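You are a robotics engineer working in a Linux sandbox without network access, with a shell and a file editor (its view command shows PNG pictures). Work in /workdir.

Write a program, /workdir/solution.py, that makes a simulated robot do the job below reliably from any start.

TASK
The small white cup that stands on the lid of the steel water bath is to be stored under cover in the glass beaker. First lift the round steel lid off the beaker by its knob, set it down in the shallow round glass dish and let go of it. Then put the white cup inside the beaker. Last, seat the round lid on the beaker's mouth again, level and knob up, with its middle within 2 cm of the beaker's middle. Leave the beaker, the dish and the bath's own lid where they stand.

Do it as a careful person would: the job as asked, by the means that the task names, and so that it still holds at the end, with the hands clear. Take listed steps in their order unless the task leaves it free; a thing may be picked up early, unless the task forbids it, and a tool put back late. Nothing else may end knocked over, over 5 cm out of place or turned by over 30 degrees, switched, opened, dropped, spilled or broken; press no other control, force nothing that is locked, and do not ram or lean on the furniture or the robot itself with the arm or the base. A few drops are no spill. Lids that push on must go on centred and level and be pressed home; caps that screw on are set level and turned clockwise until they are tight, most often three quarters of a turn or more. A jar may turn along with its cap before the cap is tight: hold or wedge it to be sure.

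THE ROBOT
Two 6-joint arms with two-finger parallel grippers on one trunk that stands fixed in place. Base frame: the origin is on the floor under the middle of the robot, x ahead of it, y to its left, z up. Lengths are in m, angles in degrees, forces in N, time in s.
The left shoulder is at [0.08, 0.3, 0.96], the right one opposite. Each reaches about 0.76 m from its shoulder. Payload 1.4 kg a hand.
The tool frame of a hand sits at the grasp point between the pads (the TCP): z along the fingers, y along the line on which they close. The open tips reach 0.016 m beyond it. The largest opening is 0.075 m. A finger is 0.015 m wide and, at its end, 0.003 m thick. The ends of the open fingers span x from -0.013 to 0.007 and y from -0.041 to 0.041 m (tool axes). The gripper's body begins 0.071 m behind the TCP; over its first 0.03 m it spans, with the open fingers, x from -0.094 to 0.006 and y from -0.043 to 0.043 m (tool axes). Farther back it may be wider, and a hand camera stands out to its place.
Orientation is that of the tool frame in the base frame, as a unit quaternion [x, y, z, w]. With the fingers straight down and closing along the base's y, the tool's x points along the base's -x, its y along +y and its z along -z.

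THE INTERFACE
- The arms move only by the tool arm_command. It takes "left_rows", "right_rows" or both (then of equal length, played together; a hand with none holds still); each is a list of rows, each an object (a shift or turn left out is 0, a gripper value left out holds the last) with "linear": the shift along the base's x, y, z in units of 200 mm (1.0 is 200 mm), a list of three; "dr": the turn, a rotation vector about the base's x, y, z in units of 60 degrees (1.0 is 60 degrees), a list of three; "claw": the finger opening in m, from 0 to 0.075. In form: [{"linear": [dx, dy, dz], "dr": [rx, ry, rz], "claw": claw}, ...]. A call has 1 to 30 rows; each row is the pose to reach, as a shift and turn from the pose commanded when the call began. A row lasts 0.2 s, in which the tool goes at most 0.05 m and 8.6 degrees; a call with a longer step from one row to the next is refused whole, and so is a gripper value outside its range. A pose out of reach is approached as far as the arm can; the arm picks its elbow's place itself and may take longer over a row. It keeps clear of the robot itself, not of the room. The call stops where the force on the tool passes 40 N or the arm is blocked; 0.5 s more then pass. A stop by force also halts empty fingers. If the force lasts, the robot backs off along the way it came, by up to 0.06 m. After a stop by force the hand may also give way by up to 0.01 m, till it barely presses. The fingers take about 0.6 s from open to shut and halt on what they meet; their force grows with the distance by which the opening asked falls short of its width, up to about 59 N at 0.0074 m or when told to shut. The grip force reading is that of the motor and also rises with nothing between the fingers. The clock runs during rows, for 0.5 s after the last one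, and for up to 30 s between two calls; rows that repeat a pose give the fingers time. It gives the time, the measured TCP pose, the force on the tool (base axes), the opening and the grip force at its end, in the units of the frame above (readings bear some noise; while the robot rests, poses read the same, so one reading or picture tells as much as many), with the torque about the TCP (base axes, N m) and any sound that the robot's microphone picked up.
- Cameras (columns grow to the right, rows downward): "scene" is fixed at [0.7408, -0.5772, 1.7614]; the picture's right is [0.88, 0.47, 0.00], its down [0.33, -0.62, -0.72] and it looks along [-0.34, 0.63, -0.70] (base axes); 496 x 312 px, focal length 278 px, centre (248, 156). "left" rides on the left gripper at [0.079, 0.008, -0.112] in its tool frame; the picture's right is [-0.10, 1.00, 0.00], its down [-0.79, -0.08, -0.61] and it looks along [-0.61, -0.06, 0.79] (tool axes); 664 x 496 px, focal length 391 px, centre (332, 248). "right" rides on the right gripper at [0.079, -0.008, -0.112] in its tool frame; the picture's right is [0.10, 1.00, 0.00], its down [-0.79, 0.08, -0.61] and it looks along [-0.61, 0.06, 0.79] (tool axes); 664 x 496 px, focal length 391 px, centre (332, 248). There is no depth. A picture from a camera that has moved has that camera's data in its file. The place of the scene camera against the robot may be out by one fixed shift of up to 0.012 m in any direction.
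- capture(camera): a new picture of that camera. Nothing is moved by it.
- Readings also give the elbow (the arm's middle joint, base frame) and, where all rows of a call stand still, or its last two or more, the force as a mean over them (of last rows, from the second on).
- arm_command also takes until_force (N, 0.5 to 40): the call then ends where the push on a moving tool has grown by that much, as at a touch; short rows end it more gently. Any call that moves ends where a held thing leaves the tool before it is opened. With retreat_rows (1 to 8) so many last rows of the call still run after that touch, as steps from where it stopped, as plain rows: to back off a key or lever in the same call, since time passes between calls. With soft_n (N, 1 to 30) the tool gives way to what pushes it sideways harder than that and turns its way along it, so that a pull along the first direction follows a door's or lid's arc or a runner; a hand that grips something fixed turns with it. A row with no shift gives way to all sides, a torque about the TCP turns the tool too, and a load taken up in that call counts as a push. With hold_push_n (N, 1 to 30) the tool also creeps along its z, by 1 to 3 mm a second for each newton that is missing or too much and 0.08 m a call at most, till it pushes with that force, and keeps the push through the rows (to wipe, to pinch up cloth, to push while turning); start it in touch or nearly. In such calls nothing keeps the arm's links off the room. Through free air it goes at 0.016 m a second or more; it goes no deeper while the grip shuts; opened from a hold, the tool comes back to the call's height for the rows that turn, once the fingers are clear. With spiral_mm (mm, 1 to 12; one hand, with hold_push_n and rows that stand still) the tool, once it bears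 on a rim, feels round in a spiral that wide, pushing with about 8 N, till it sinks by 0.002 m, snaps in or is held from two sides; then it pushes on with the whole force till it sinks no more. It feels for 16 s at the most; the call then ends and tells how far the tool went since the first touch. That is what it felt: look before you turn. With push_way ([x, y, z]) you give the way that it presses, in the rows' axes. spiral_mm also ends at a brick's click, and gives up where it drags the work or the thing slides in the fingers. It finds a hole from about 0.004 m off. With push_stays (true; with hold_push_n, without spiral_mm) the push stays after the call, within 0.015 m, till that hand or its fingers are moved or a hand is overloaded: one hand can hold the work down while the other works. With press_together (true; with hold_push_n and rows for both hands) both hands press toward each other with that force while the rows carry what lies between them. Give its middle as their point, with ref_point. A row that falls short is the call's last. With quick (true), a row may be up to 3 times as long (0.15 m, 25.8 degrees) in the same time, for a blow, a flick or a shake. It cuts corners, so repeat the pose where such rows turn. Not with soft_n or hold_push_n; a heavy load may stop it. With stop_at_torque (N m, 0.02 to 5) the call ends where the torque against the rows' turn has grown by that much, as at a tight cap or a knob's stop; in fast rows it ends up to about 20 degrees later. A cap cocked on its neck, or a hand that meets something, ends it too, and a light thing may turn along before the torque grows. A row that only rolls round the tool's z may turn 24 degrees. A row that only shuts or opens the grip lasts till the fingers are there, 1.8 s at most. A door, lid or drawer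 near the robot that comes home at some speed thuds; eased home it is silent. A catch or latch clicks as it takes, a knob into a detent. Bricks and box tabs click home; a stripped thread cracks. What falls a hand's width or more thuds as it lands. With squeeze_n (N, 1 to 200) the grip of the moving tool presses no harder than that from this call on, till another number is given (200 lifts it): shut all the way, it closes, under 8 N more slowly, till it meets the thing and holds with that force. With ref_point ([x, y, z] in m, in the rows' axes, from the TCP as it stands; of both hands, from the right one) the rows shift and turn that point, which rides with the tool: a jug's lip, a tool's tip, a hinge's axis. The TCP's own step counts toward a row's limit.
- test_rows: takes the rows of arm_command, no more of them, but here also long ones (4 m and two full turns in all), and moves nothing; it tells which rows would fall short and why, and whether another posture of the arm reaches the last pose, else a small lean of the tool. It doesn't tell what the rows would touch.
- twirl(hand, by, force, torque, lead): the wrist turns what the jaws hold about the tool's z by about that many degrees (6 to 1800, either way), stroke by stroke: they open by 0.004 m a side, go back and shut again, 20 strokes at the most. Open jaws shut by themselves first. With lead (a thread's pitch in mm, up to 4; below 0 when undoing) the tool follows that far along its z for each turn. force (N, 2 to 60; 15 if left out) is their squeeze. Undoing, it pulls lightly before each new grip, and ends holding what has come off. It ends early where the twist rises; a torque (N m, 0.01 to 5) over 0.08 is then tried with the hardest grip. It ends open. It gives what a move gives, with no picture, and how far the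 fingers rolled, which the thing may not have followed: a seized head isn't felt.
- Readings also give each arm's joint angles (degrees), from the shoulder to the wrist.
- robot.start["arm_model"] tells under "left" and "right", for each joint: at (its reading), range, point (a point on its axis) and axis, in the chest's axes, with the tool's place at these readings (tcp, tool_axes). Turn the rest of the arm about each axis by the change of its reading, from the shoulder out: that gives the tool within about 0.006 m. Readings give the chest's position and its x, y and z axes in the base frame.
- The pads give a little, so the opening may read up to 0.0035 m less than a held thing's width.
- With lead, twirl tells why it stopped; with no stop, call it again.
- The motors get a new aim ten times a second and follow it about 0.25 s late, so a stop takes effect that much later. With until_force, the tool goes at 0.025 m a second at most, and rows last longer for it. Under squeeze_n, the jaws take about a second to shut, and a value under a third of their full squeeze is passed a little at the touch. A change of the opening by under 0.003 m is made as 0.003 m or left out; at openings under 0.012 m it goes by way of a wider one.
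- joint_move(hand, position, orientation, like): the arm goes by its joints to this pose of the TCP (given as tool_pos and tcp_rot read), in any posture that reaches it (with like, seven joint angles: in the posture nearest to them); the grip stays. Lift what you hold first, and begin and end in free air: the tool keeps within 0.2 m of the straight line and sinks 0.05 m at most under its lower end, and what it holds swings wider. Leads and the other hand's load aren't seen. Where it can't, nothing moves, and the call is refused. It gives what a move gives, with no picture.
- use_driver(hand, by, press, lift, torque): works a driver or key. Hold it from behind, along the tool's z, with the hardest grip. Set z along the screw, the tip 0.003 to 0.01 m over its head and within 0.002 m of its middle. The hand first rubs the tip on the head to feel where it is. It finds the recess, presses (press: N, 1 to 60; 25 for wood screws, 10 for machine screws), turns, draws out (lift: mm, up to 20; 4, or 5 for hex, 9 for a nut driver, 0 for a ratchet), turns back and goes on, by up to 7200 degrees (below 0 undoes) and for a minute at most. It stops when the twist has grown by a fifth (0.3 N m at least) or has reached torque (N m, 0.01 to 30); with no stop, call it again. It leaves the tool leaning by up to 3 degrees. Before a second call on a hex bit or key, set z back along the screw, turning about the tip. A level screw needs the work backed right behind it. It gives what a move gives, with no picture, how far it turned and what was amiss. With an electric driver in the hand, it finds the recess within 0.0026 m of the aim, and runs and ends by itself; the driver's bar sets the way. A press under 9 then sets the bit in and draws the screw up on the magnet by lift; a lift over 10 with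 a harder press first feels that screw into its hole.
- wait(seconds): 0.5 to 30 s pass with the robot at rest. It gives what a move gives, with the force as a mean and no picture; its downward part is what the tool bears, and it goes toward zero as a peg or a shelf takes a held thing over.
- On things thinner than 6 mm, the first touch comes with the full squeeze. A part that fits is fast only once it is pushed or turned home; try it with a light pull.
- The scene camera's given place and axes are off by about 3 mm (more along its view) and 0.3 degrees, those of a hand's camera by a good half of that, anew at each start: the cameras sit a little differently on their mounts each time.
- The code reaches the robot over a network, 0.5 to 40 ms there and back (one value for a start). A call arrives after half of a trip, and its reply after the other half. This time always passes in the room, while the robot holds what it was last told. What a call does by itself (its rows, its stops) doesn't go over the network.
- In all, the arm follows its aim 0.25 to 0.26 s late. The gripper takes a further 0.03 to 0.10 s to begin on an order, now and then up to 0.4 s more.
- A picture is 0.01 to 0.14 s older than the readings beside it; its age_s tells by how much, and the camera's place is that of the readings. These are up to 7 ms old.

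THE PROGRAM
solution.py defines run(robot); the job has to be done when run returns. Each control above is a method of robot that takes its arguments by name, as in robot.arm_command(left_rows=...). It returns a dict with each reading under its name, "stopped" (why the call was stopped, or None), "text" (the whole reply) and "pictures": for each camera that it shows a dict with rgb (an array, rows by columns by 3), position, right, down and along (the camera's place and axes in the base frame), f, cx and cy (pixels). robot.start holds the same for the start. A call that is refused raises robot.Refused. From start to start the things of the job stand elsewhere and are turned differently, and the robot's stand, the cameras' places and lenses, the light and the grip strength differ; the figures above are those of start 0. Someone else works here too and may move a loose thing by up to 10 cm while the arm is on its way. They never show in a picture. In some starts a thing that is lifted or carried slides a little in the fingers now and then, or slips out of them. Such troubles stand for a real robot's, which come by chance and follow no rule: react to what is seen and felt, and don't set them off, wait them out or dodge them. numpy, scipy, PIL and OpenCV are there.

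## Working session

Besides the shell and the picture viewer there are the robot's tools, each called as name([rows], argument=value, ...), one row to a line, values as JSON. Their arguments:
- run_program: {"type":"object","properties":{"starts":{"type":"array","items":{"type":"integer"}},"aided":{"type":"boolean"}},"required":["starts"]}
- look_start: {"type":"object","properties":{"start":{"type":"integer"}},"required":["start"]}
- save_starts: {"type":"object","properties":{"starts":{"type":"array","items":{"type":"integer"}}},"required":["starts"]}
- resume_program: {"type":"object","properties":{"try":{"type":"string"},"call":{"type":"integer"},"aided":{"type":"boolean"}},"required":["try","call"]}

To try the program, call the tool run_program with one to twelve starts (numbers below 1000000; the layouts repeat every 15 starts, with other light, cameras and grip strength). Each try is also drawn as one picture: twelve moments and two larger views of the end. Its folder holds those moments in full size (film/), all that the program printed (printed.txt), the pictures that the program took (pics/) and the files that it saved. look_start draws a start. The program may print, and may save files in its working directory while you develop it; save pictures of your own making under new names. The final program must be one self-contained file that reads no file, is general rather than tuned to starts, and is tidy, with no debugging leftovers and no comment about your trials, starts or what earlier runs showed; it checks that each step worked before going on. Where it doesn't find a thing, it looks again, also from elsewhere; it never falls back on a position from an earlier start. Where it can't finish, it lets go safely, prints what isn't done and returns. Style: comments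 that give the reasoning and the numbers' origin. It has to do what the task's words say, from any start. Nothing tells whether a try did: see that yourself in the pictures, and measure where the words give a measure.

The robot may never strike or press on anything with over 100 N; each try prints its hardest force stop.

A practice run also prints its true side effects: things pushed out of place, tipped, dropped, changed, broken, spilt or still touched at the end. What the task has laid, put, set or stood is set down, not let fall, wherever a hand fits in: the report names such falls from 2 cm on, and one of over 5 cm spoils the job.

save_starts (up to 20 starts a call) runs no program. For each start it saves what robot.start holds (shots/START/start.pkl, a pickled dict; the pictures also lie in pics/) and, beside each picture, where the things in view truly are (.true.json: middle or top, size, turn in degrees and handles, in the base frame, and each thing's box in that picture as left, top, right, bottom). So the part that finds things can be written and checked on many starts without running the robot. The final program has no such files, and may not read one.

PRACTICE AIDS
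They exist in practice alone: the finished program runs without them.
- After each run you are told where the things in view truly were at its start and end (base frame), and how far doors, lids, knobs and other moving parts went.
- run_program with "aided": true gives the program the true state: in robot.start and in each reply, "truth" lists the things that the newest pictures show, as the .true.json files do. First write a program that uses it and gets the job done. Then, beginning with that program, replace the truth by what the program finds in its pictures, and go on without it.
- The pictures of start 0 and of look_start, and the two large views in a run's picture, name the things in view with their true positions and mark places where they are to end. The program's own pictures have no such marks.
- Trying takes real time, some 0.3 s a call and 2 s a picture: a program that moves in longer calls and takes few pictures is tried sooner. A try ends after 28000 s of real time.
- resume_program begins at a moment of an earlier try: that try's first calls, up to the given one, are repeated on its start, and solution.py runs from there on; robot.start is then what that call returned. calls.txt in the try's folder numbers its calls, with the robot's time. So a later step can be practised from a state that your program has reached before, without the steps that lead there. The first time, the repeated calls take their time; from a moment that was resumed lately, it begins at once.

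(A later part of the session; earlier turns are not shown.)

run_program(starts=[110,111,113,114,115,116,117,118,119,120,121,122], aided=true)

```text
start 110: the program ran to its end; ended at 172 s after 129 calls; force stops 0; side effects: none; picture: runs/042_start110/film.png
truly, at the start (base frame, m): plug middle [0.527, -0.103, 1.008], turned 127.0 degrees; petri dish middle [0.392, -0.236, 0.907], turned 23.0 degrees; small white cup middle [0.569, 0.435, 1.198], turned -90.0 degrees; lab beaker middle [0.528, -0.104, 0.947], turned 127.0 degrees; steel bath lid middle [0.565, 0.26, 1.207], turned -90.0 degrees; rotameter valve middle [0.56, 0.503, 1.288], turned to 0.0 degrees (shut 0.0, open 270.0)
truly, at the end (base frame, m): plug middle [0.526, -0.103, 1.008], turned 127.0 degrees; petri dish middle [0.392, -0.237, 0.907], turned 22.0 degrees; small white cup middle [0.544, -0.102, 0.915], turned -75.0 degrees; lab beaker middle [0.529, -0.104, 0.947], turned 127.0 degrees; steel bath lid middle [0.565, 0.26, 1.207], turned -90.0 degrees; rotameter valve middle [0.56, 0.503, 1.288], turned to 0.0 degrees (shut 0.0, open 270.0)
truly, parts that move: rotameter valve turns from 0 (shut) to 270 (open) degrees: 0 at the start, 0 to 0 on the way, 0 at the end; warming bath switch turns from -10 (shut) to 10 (open) degrees: 10 at the start, 10 to 10 on the way, 10 at the end; upper boss wing screw turns from 0 (shut) to 180 (open) degrees: 0 at the start, 0 to 0 on the way, 0 at the end; centre boss wing screw turns from 0 (shut) to 180 (open) degrees: 0 at the start, 0 to 0 on the way, 0 at the end; warming bath temperature knob turns from 0 (shut) to 270 (open) degrees: 98 at the start, 98 to 98 on the way, 98 at the end; centre boss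 thumb screw turns from 0 (shut) to 180 (open) degrees: -0 at the start, -0 to -0 on the way, -0 at the end; upper boss thumb screw turns from 0 (shut) to 180 (open) degrees: -0 at the start, -0 to -0 on the way, -0 at the end; lower boss wing screw turns from 0 (shut) to 180 (open) degrees: 0 at the start, 0 to 0 on the way, 0 at the end
Done: the cup is under cover.

start 111: the program ran to its end; ended at 255 s after 177 calls; force stops 0; side effects: none; picture: runs/042_start111/film.png
truly, at the start (base frame, m): plug middle [0.454, -0.244, 1.008], turned 62.0 degrees; petri dish middle [0.596, -0.353, 0.907], turned -56.0 degrees; small white cup middle [0.619, 0.335, 1.198], turned -90.0 degrees; lab beaker middle [0.453, -0.246, 0.947], turned 63.0 degrees; air pump middle [0.483, 0.504, 0.949], turned -15.0 degrees; air pump knob middle [0.468, 0.503, 1.004], turned to 0.0 degrees (shut 0.0, open 270.0)
truly, at the end (base frame, m): plug middle [0.451, -0.244, 1.008], turned 80.0 degrees; petri dish middle [0.592, -0.352, 0.907], turned -53.0 degrees; small white cup middle [0.461, -0.253, 0.915], turned -84.0 degrees; lab beaker middle [0.453, -0.246, 0.947], turned 63.0 degrees; air pump knob middle [0.468, 0.503, 1.004], turned to 0.0 degrees (shut 0.0, open 270.0); air pump middle [0.483, 0.504, 0.949], turned -15.0 degrees; steel bath lid middle [0.615, 0.16, 1.207], turned -90.0 degrees; rotameter valve middle [0.61, 0.403, 1.288], turned to 0.0 degrees (shut 0.0, open 270.0)
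truly, parts that move: air pump knob turns from 0 (shut) to 270 (open) degrees: 0 at the start, 0 to 0 on the way, 0 at the end; rotameter valve turns from 0 (shut) to 270 (open) degrees: 0 at the start, 0 to 0 on the way, 0 at the end; upper boss thumb screw turns from 0 (shut) to 180 (open) degrees: -0 at the start, -0 to -0 on the way, -0 at the end; centre boss thumb screw turns from 0 (shut) to 180 (open) degrees: -0 at the start, -0 to -0 on the way, -0 at the end; upper boss wing screw turns from 0 (shut) to 180 (open) degrees: 0 at the start, 0 to 0 on the way, 0 at the end; lower boss thumb screw turns from 0 (shut) to 180 (open) degrees: -0 at the start, -0 to -0 on the way, -0 at the end; lower boss wing screw turns from 0 (shut) to 180 (open) degrees: 0 at the start, 0 to 0 on the way, 0 at the end; centre boss wing screw turns from 0 (shut) to 180 (open) degrees: 0 at the start, 0 to 0 on the way, 0 at the end
Trouble: the lid has slipped out of the fingers.
Trouble: the lid has slipped out of the fingers.
Done: the cup is under cover.

start 113: the program ran to its end; ended at 178 s after 134 calls; force stops 0; side effects: none; picture: runs/042_start113/film.png
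truly, at the start (base frame, m): plug middle [0.519, -0.132, 1.008], turned -120.0 degrees; petri dish middle [0.579, -0.313, 0.907], turned -53.0 degrees; small white cup middle [0.619, 0.335, 1.198], turned -90.0 degrees; lab beaker middle [0.52, -0.13, 0.947], turned -120.0 degrees; air pump middle [0.483, 0.504, 0.949], turned -15.0 degrees; air pump knob middle [0.468, 0.503, 1.004], turned to 0.0 degrees (shut 0.0, open 270.0)
truly, at the end (base frame, m): plug middle [0.52, -0.134, 1.008], turned -125.0 degrees; petri dish middle [0.578, -0.314, 0.907], turned -53.0 degrees; small white cup middle [0.53, -0.133, 0.915], turned -82.0 degrees; lab beaker middle [0.522, -0.132, 0.947], turned -122.0 degrees; air pump knob middle [0.468, 0.503, 1.004], turned to 0.0 degrees (shut 0.0, open 270.0); air pump middle [0.483, 0.504, 0.949], turned -15.0 degrees; steel bath lid middle [0.615, 0.16, 1.207], turned -90.0 degrees; rotameter valve middle [0.61, 0.403, 1.288], turned to 0.0 degrees (shut 0.0, open 270.0)
truly, parts that move: air pump knob turns from 0 (shut) to 270 (open) degrees: 0 at the start, 0 to 0 on the way, 0 at the end; rotameter valve turns from 0 (shut) to 270 (open) degrees: 0 at the start, 0 to 0 on the way, 0 at the end; upper boss thumb screw turns from 0 (shut) to 180 (open) degrees: -0 at the start, -0 to -0 on the way, -0 at the end; centre boss thumb screw turns from 0 (shut) to 180 (open) degrees: -0 at the start, -0 to -0 on the way, -0 at the end; upper boss wing screw turns from 0 (shut) to 180 (open) degrees: 0 at the start, 0 to 0 on the way, 0 at the end; lower boss thumb screw turns from 0 (shut) to 180 (open) degrees: -0 at the start, -0 to -0 on the way, -0 at the end; lower boss wing screw turns from 0 (shut) to 180 (open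) degrees: 0 at the start, 0 to 0 on the way, 0 at the end; centre boss wing screw turns from 0 (shut) to 180 (open) degrees: 0 at the start, 0 to 0 on the way, 0 at the end
Done: the cup is under cover.

start 114: the program ran to its end; ended at 166 s after 123 calls; force stops 0; side effects: none; picture: runs/042_start114/film.png
truly, at the start (base frame, m): plug middle [0.504, -0.114, 1.008], turned 4.0 degrees; petri dish middle [0.384, -0.216, 0.907], turned -41.0 degrees; small white cup middle [0.569, 0.385, 1.198], turned -90.0 degrees; lab beaker middle [0.502, -0.114, 0.947], turned 4.0 degrees; steel bath lid middle [0.565, 0.21, 1.207], turned -90.0 degrees; air pump middle [0.433, 0.554, 0.949], turned -15.0 degrees; rotameter valve middle [0.56, 0.453, 1.288], turned to 0.0 degrees (shut 0.0, open 270.0)
truly, at the end (base frame, m): plug middle [0.505, -0.114, 1.008], turned 4.0 degrees; petri dish middle [0.384, -0.216, 0.907], turned -41.0 degrees; small white cup middle [0.515, -0.115, 0.915], turned -80.0 degrees; lab beaker middle [0.504, -0.114, 0.947], turned 5.0 degrees; steel bath lid middle [0.565, 0.21, 1.207], turned -90.0 degrees; rotameter valve middle [0.56, 0.453, 1.288], turned to 0.0 degrees (shut 0.0, open 270.0); air pump middle [0.433, 0.554, 0.949], turned -15.0 degrees
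truly, parts that move: rotameter valve turns from 0 (shut) to 270 (open) degrees: 0 at the start, 0 to 0 on the way, 0 at the end; lower boss thumb screw turns from 0 (shut) to 180 (open) degrees: -0 at the start, -0 to -0 on the way, -0 at the end; air pump knob turns from 0 (shut) to 270 (open) degrees: 0 at the start, 0 to 0 on the way, 0 at the end; centre boss thumb screw turns from 0 (shut) to 180 (open) degrees: -0 at the start, -0 to -0 on the way, -0 at the end; warming bath switch turns from -10 (shut) to 10 (open) degrees: 10 at the start, 10 to 10 on the way, 10 at the end; lower boss wing screw turns from 0 (shut) to 180 (open) degrees: 0 at the start, 0 to 0 on the way, 0 at the end; warming bath temperature knob turns from 0 (shut) to 270 (open) degrees: 98 at the start, 98 to 98 on the way, 98 at the end; upper boss thumb screw turns from 0 (shut) to 180 (open) degrees: -0 at the start, -0 to -0 on the way, -0 at the end
Done: the cup is under cover.

start 115: the program ran to its end; ended at 184 s after 142 calls; force stops 0; side effects: none; picture: runs/042_start115/film.png
truly, at the start (base frame, m): plug middle [0.466, -0.143, 1.008], turned -177.0 degrees; petri dish middle [0.511, -0.297, 0.907], turned -151.0 degrees; small white cup middle [0.619, 0.335, 1.198], turned -90.0 degrees; lab beaker middle [0.468, -0.143, 0.947], turned -177.0 degrees; air pump middle [0.483, 0.504, 0.949], turned -15.0 degrees; air pump knob middle [0.468, 0.503, 1.004], turned to 0.0 degrees (shut 0.0, open 270.0); outer rig lead middle [0.384, 0.697, 0.781]
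truly, at the end (base frame, m): plug middle [0.465, -0.145, 1.008], turned -170.0 degrees; petri dish middle [0.51, -0.297, 0.907], turned -151.0 degrees; small white cup middle [0.479, -0.14, 0.915], turned -44.0 degrees; lab beaker middle [0.468, -0.143, 0.947], turned -177.0 degrees; air pump knob middle [0.468, 0.503, 1.004], turned to 0.0 degrees (shut 0.0, open 270.0); air pump middle [0.483, 0.504, 0.949], turned -15.0 degrees; steel bath lid middle [0.615, 0.16, 1.207], turned -90.0 degrees; rotameter valve middle [0.61, 0.403, 1.288], turned to 0.0 degrees (shut 0.0, open 270.0)
truly, parts that move: air pump knob turns from 0 (shut) to 270 (open) degrees: 0 at the start, 0 to 0 on the way, 0 at the end; rotameter valve turns from 0 (shut) to 270 (open) degrees: 0 at the start, 0 to 0 on the way, 0 at the end; upper boss thumb screw turns from 0 (shut) to 180 (open) degrees: -0 at the start, -0 to -0 on the way, -0 at the end; centre boss thumb screw turns from 0 (shut) to 180 (open) degrees: -0 at the start, -0 to -0 on the way, -0 at the end; upper boss wing screw turns from 0 (shut) to 180 (open) degrees: 0 at the start, 0 to 0 on the way, 0 at the end; lower boss thumb screw turns from 0 (shut) to 180 (open) degrees: -0 at the start, -0 to -0 on the way, -0 at the end; centre boss wing screw turns from 0 (shut) to 180 (open) degrees: 0 at the start, 0 to 0 on the way, 0 at the end; lower boss wing screw turns from 0 (shut) to 180 (open) degrees: 0 at the start, 0 to 0 on the way, 0 at the end
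Trouble: the cup has been moved.
Done: the cup is under cover.

start 116: the program ran to its end; ended at 765 s after 355 calls; force stops 0; side effects: none; picture: runs/042_start116/film.png
truly, at the start (base frame, m): plug middle [0.419, -0.167, 1.008], turned 99.0 degrees; petri dish middle [0.433, -0.401, 0.907], turned 38.0 degrees; small white cup middle [0.569, 0.285, 1.198], turned -90.0 degrees; lab beaker middle [0.419, -0.169, 0.947], turned 99.0 degrees; air pump knob middle [0.418, 0.453, 1.004], turned to 0.0 degrees (shut 0.0, open 270.0); air pump middle [0.433, 0.454, 0.949], turned -15.0 degrees; steel bath lid middle [0.565, 0.11, 1.207], turned -90.0 degrees; rotameter valve middle [0.56, 0.353, 1.288], turned to 0.0 degrees (shut 0.0, open 270.0); lower boss thumb screw middle [0.652, 0.438, 1.114], turned to -0.0 degrees (shut 0.0, open 180.0); lower boss wing screw middle [0.673, 0.435, 1.151], turned to 0.0 degrees (shut 0.0, open 180.0); centre boss thumb screw middle [0.652, 0.438, 1.226], turned to -0.0 degrees (shut 0.0, open 180.0); beige supply hose middle [0.7, 0.437, 1.125]; outer rig lead middle [0.334, 0.647, 0.781]; beige pump hose middle [0.611, 0.587, 0.913]
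truly, at the end (base frame, m): plug middle [0.417, -0.168, 1.008], turned 116.0 degrees; petri dish middle [0.433, -0.401, 0.907], turned 38.0 degrees; small white cup middle [0.429, -0.175, 0.915], turned -98.0 degrees; lab beaker middle [0.42, -0.169, 0.947], turned 99.0 degrees; air pump middle [0.433, 0.454, 0.949], turned -15.0 degrees; rotameter valve middle [0.56, 0.353, 1.288], turned to 0.0 degrees (shut 0.0, open 270.0); steel bath lid middle [0.565, 0.11, 1.207], turned -90.0 degrees; lower boss thumb screw middle [0.652, 0.438, 1.114], turned to -0.0 degrees (shut 0.0, open 180.0); centre boss thumb screw middle [0.652, 0.438, 1.226], turned to -0.0 degrees (shut 0.0, open 180.0); lower boss wing screw middle [0.673, 0.435, 1.151], turned to 0.0 degrees (shut 0.0, open 180.0)
truly, parts that move: air pump knob turns from 0 (shut) to 270 (open) degrees: 0 at the start, 0 to 0 on the way, 0 at the end; rotameter valve turns from 0 (shut) to 270 (open) degrees: 0 at the start, 0 to 0 on the way, 0 at the end; lower boss thumb screw turns from 0 (shut) to 180 (open) degrees: -0 at the start, -0 to -0 on the way, -0 at the end; lower boss wing screw turns from 0 (shut) to 180 (open) degrees: 0 at the start, 0 to 0 on the way, 0 at the end; centre boss thumb screw turns from 0 (shut) to 180 (open) degrees: -0 at the start, -0 to -0 on the way, -0 at the end; upper boss thumb screw turns from 0 (shut) to 180 (open) degrees: -0 at the start, -0 to -0 on the way, -0 at the end; centre boss wing screw turns from 0 (shut) to 180 (open) degrees: 0 at the start, 0 to 0 on the way, 0 at the end; upper boss wing screw turns from 0 (shut) to 180 (open) degrees: 0 at the start, 0 to 0 on the way, 0 at the end
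Trouble: the cup has been moved.
Trouble: the cup has been moved.
Trouble: no hand fits in to the cup.
Trouble: no hand fits in to the cup.
Trouble: the cup is not where it was.
Trouble: the cup is not found.
Trouble: the cup is not where it was.
Done: the cup is under cover.

start 117: the program ran to its end; ended at 161 s after 122 calls; force stops 0; side effects: none; picture: runs/042_start117/film.png
truly, at the start (base frame, m): plug middle [0.525, -0.3, 1.008], turned 124.0 degrees; petri dish middle [0.429, -0.439, 0.907], turned 119.0 degrees; small white cup middle [0.569, 0.285, 1.198], turned -90.0 degrees; lab beaker middle [0.526, -0.301, 0.947], turned 124.0 degrees; air pump knob middle [0.418, 0.453, 1.004], turned to 0.0 degrees (shut 0.0, open 270.0); air pump middle [0.433, 0.454, 0.949], turned -15.0 degrees; steel bath lid middle [0.565, 0.11, 1.207], turned -90.0 degrees; rotameter valve middle [0.56, 0.353, 1.288], turned to 0.0 degrees (shut 0.0, open 270.0); beige supply hose middle [0.7, 0.437, 1.125]; outer rig lead middle [0.334, 0.647, 0.781]; beige pump hose middle [0.611, 0.587, 0.913]
truly, at the end (base frame, m): plug middle [0.524, -0.3, 1.008], turned 125.0 degrees; petri dish middle [0.429, -0.44, 0.907], turned 119.0 degrees; small white cup middle [0.53, -0.312, 0.915], turned -92.0 degrees; lab beaker middle [0.527, -0.302, 0.947], turned 124.0 degrees; air pump middle [0.433, 0.454, 0.949], turned -15.0 degrees; rotameter valve middle [0.56, 0.353, 1.288], turned to 0.0 degrees (shut 0.0, open 270.0); steel bath lid middle [0.565, 0.11, 1.207], turned -90.0 degrees; centre boss thumb screw middle [0.652, 0.438, 1.226], turned to -0.0 degrees (shut 0.0, open 180.0)
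truly, parts that move: air pump knob turns from 0 (shut) to 270 (open) degrees: 0 at the start, 0 to 0 on the way, 0 at the end; rotameter valve turns from 0 (shut) to 270 (open) degrees: 0 at the start, 0 to 0 on the way, 0 at the end; centre boss thumb screw turns from 0 (shut) to 180 (open) degrees: -0 at the start, -0 to -0 on the way, -0 at the end; upper boss wing screw turns from 0 (shut) to 180 (open) degrees: 0 at the start, 0 to 0 on the way, 0 at the end; centre boss wing screw turns from 0 (shut) to 180 (open) degrees: 0 at the start, 0 to 0 on the way, 0 at the end; upper boss thumb screw turns from 0 (shut) to 180 (open) degrees: -0 at the start, -0 to -0 on the way, -0 at the end; lower boss wing screw turns from 0 (shut) to 180 (open) degrees: 0 at the start, 0 to 0 on the way, 0 at the end; warming bath switch turns from -10 (shut) to 10 (open) degrees: 10 at the start, 10 to 10 on the way, 10 at the end
Done: the cup is under cover.

start 118: the program ran to its end; ended at 177 s after 130 calls; force stops 0; side effects: none; picture: runs/042_start118/film.png
truly, at the start (base frame, m): plug middle [0.461, -0.084, 1.008], turned 43.0 degrees; petri dish middle [0.493, -0.346, 0.907], turned 80.0 degrees; small white cup middle [0.569, 0.435, 1.198], turned -90.0 degrees; lab beaker middle [0.46, -0.085, 0.947], turned 43.0 degrees; steel bath lid middle [0.565, 0.26, 1.207], turned -90.0 degrees; air pump knob middle [0.418, 0.603, 1.004], turned to 0.0 degrees (shut 0.0, open 270.0); air pump middle [0.433, 0.604, 0.949], turned -15.0 degrees; rotameter valve middle [0.56, 0.503, 1.288], turned to 0.0 degrees (shut 0.0, open 270.0)
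truly, at the end (base frame, m): plug middle [0.459, -0.085, 1.008], turned 45.0 degrees; petri dish middle [0.492, -0.345, 0.907], turned 81.0 degrees; small white cup middle [0.473, -0.082, 0.915], turned -70.0 degrees; lab beaker middle [0.46, -0.085, 0.947], turned 43.0 degrees; steel bath lid middle [0.565, 0.26, 1.207], turned -90.0 degrees; air pump knob middle [0.418, 0.603, 1.004], turned to 0.0 degrees (shut 0.0, open 270.0); rotameter valve middle [0.56, 0.503, 1.288], turned to 0.0 degrees (shut 0.0, open 270.0); air pump middle [0.433, 0.604, 0.949], turned -15.0 degrees
truly, parts that move: air pump knob turns from 0 (shut) to 270 (open) degrees: 0 at the start, 0 to 0 on the way, 0 at the end; rotameter valve turns from 0 (shut) to 270 (open) degrees: 0 at the start, 0 to 0 on the way, 0 at the end; warming bath switch turns from -10 (shut) to 10 (open) degrees: 10 at the start, 10 to 10 on the way, 10 at the end; centre boss thumb screw turns from 0 (shut) to 180 (open) degrees: -0 at the start, -0 to -0 on the way, -0 at the end; upper boss thumb screw turns from 0 (shut) to 180 (open) degrees: -0 at the start, -0 to -0 on the way, -0 at the end; upper boss wing screw turns from 0 (shut) to 180 (open) degrees: 0 at the start, 0 to 0 on the way, 0 at the end; lower boss wing screw turns from 0 (shut) to 180 (open) degrees: 0 at the start, 0 to 0 on the way, 0 at the end; lower boss thumb screw turns from 0 (shut) to 180 (open) degrees: -0 at the start, -0 to -0 on the way, -0 at the end
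Trouble: the cup has been moved.
Trouble: the cup has been moved.
Done: the cup is under cover.

start 119: the program ran to its end; ended at 169 s after 128 calls; force stops 0; side effects: none; picture: runs/042_start119/film.png
truly, at the start (base frame, m): plug middle [0.387, -0.158, 1.008], turned 116.0 degrees; petri dish middle [0.472, -0.335, 0.907], turned 102.0 degrees; small white cup middle [0.569, 0.385, 1.198], turned -90.0 degrees; lab beaker middle [0.388, -0.16, 0.947], turned 116.0 degrees; steel bath lid middle [0.565, 0.21, 1.207], turned -90.0 degrees; air pump middle [0.433, 0.554, 0.949], turned -15.0 degrees; rotameter valve middle [0.56, 0.453, 1.288], turned to 0.0 degrees (shut 0.0, open 270.0)
truly, at the end (base frame, m): plug middle [0.389, -0.158, 1.008], turned 120.0 degrees; petri dish middle [0.472, -0.335, 0.907], turned 102.0 degrees; small white cup middle [0.396, -0.156, 0.915], turned -53.0 degrees; lab beaker middle [0.389, -0.159, 0.947], turned 116.0 degrees; steel bath lid middle [0.565, 0.21, 1.207], turned -90.0 degrees; rotameter valve middle [0.56, 0.453, 1.288], turned to 0.0 degrees (shut 0.0, open 270.0)
truly, parts that move: rotameter valve turns from 0 (shut) to 270 (open) degrees: 0 at the start, 0 to 0 on the way, 0 at the end; air pump knob turns from 0 (shut) to 270 (open) degrees: 0 at the start, 0 to 0 on the way, 0 at the end; centre boss thumb screw turns from 0 (shut) to 180 (open) degrees: -0 at the start, -0 to -0 on the way, -0 at the end; warming bath switch turns from -10 (shut) to 10 (open) degrees: 10 at the start, 10 to 10 on the way, 10 at the end; lower boss thumb screw turns from 0 (shut) to 180 (open) degrees: -0 at the start, -0 to -0 on the way, -0 at the end; warming bath temperature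 knob turns from 0 (shut) to 270 (open) degrees: 98 at the start, 98 to 98 on the way, 98 at the end; lower boss wing screw turns from 0 (shut) to 180 (open) degrees: 0 at the start, 0 to 0 on the way, 0 at the end; centre boss wing screw turns from 0 (shut) to 180 (open) degrees: 0 at the start, 0 to 0 on the way, 0 at the end
Done: the cup is under cover.

start 120: the program ran to its end; ended at 189 s after 144 calls; force stops 0; side effects: none; picture: runs/042_start120/film.png
truly, at the start (base frame, m): plug middle [0.593, -0.172, 1.008], turned -115.0 degrees; petri dish middle [0.447, -0.264, 0.907], turned 127.0 degrees; small white cup middle [0.619, 0.335, 1.198], turned -90.0 degrees; lab beaker middle [0.594, -0.17, 0.947], turned -115.0 degrees; air pump middle [0.483, 0.504, 0.949], turned -15.0 degrees; outer rig lead middle [0.384, 0.697, 0.781]; inner rig lead middle [0.387, 0.722, 0.779]
truly, at the end (base frame, m): plug middle [0.589, -0.174, 1.008], turned -116.0 degrees; petri dish middle [0.448, -0.264, 0.907], turned 127.0 degrees; small white cup middle [0.605, -0.172, 0.915], turned -94.0 degrees; lab beaker middle [0.594, -0.17, 0.947], turned -115.0 degrees; air pump middle [0.483, 0.504, 0.949], turned -15.0 degrees; steel bath lid middle [0.615, 0.16, 1.207], turned -90.0 degrees; rotameter valve middle [0.61, 0.403, 1.288], turned to 0.0 degrees (shut 0.0, open 270.0)
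truly, parts that move: rotameter valve turns from 0 (shut) to 270 (open) degrees: 0 at the start, 0 to 0 on the way, 0 at the end; air pump knob turns from 0 (shut) to 270 (open) degrees: 0 at the start, 0 to 0 on the way, 0 at the end; upper boss thumb screw turns from 0 (shut) to 180 (open) degrees: -0 at the start, -0 to -0 on the way, -0 at the end; centre boss thumb screw turns from 0 (shut) to 180 (open) degrees: -0 at the start, -0 to -0 on the way, -0 at the end; lower boss thumb screw turns from 0 (shut) to 180 (open) degrees: -0 at the start, -0 to -0 on the way, -0 at the end; lower boss wing screw turns from 0 (shut) to 180 (open) degrees: 0 at the start, 0 to 0 on the way, 0 at the end; upper boss wing screw turns from 0 (shut) to 180 (open) degrees: 0 at the start, 0 to 0 on the way, 0 at the end; centre boss wing screw turns from 0 (shut) to 180 (open) degrees: 0 at the start, 0 to 0 on the way, 0 at the end
Trouble: the fingers have missed the cup.
Done: the cup is under cover.

start 121: the program ran to its end; ended at 805 s after 372 calls; force stops 0; side effects: none; picture: runs/042_start121/film.png
truly, at the start (base frame, m): plug middle [0.464, -0.189, 1.008], turned -140.0 degrees; petri dish middle [0.474, -0.405, 0.907], turned 120.0 degrees; small white cup middle [0.619, 0.335, 1.198], turned -90.0 degrees; lab beaker middle [0.465, -0.188, 0.947], turned -139.0 degrees; air pump middle [0.483, 0.504, 0.949], turned -15.0 degrees; outer rig lead middle [0.384, 0.697, 0.781]; inner rig lead middle [0.387, 0.722, 0.779]
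truly, at the end (base frame, m): plug middle [0.463, -0.189, 1.008], turned -140.0 degrees; petri dish middle [0.474, -0.406, 0.907], turned 120.0 degrees; small white cup middle [0.466, -0.201, 0.915], turned -97.0 degrees; lab beaker middle [0.465, -0.188, 0.947], turned -140.0 degrees; air pump middle [0.483, 0.504, 0.949], turned -15.0 degrees; steel bath lid middle [0.615, 0.16, 1.207], turned -90.0 degrees; rotameter valve middle [0.61, 0.403, 1.288], turned to 0.0 degrees (shut 0.0, open 270.0)
truly, parts that move: rotameter valve turns from 0 (shut) to 270 (open) degrees: 0 at the start, 0 to 0 on the way, 0 at the end; air pump knob turns from 0 (shut) to 270 (open) degrees: 0 at the start, 0 to 0 on the way, 0 at the end; centre boss thumb screw turns from 0 (shut) to 180 (open) degrees: -0 at the start, -0 to -0 on the way, -0 at the end; upper boss thumb screw turns from 0 (shut) to 180 (open) degrees: -0 at the start, -0 to -0 on the way, -0 at the end; lower boss thumb screw turns from 0 (shut) to 180 (open) degrees: -0 at the start, -0 to -0 on the way, -0 at the end; lower boss wing screw turns from 0 (shut) to 180 (open) degrees: 0 at the start, 0 to 0 on the way, 0 at the end; upper boss wing screw turns from 0 (shut) to 180 (open) degrees: 0 at the start, 0 to 0 on the way, 0 at the end; centre boss wing screw turns from 0 (shut) to 180 (open) degrees: 0 at the start, 0 to 0 on the way, 0 at the end
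Trouble: the cup has been moved.
Trouble: no hand fits in to the cup.
Trouble: no hand fits in to the cup.
Trouble: no hand fits in to the cup.
Trouble: no hand fits in to the cup.
Trouble: the cup is not found.
Trouble: no hand fits in to the cup.
Done: the cup is under cover.

start 122: the program ran to its end; ended at 206 s after 153 calls; force stops 0; side effects: none; picture: runs/042_start122/film.png
truly, at the start (base frame, m): plug middle [0.514, -0.16, 1.008], turned -122.0 degrees; petri dish middle [0.534, -0.368, 0.907], turned 72.0 degrees; small white cup middle [0.619, 0.335, 1.198], turned -90.0 degrees; lab beaker middle [0.515, -0.158, 0.947], turned -122.0 degrees; air pump middle [0.483, 0.504, 0.949], turned -15.0 degrees; air pump knob middle [0.468, 0.503, 1.004], turned to 0.0 degrees (shut 0.0, open 270.0); outer rig lead middle [0.384, 0.697, 0.781]
truly, at the end (base frame, m): plug middle [0.514, -0.162, 1.008], turned -123.0 degrees; petri dish middle [0.534, -0.37, 0.907], turned 72.0 degrees; small white cup middle [0.519, -0.172, 0.915], turned -54.0 degrees; lab beaker middle [0.515, -0.159, 0.947], turned -123.0 degrees; air pump knob middle [0.468, 0.503, 1.004], turned to 0.0 degrees (shut 0.0, open 270.0); air pump middle [0.483, 0.504, 0.949], turned -15.0 degrees; steel bath lid middle [0.615, 0.16, 1.207], turned -90.0 degrees; rotameter valve middle [0.61, 0.403, 1.288], turned to 0.0 degrees (shut 0.0, open 270.0)
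truly, parts that move: air pump knob turns from 0 (shut) to 270 (open) degrees: 0 at the start, 0 to 0 on the way, 0 at the end; rotameter valve turns from 0 (shut) to 270 (open) degrees: 0 at the start, 0 to 0 on the way, 0 at the end; upper boss thumb screw turns from 0 (shut) to 180 (open) degrees: -0 at the start, -0 to -0 on the way, -0 at the end; centre boss thumb screw turns from 0 (shut) to 180 (open) degrees: -0 at the start, -0 to -0 on the way, -0 at the end; upper boss wing screw turns from 0 (shut) to 180 (open) degrees: 0 at the start, 0 to 0 on the way, 0 at the end; lower boss thumb screw turns from 0 (shut) to 180 (open) degrees: -0 at the start, -0 to -0 on the way, -0 at the end; lower boss wing screw turns from 0 (shut) to 180 (open) degrees: 0 at the start, 0 to 0 on the way, 0 at the end; centre boss wing screw turns from 0 (shut) to 180 (open) degrees: 0 at the start, 0 to 0 on the way, 0 at the end
Trouble: the cup has been moved.
Done: the cup is under cover.
```

```bash
cd /workdir && ls && ls runs 2>/dev/null | tail -30; wc -l src/*
```

```text
build.sh
dev
pics
runs
shots
solution.py
src
start0
039_start92
039_start94
039_start95
039_start96
039_start97
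039_start98
039_start99
040_start101
040_start102
040_start103
040_start104
040_start105
040_start106
040_start107
040_start109
040_start112
040_start97
041_start97
042_start110
042_start111
042_start113
042_start114
042_start115
042_start116
042_start117
042_start118
042_start119
042_start120
042_start121
042_start122
  120 src/a_head.py
  317 src/b_vision.py
  272 src/c_arm.py
  202 src/c_plan.py
  547 src/d_job.py
 1458 total
```

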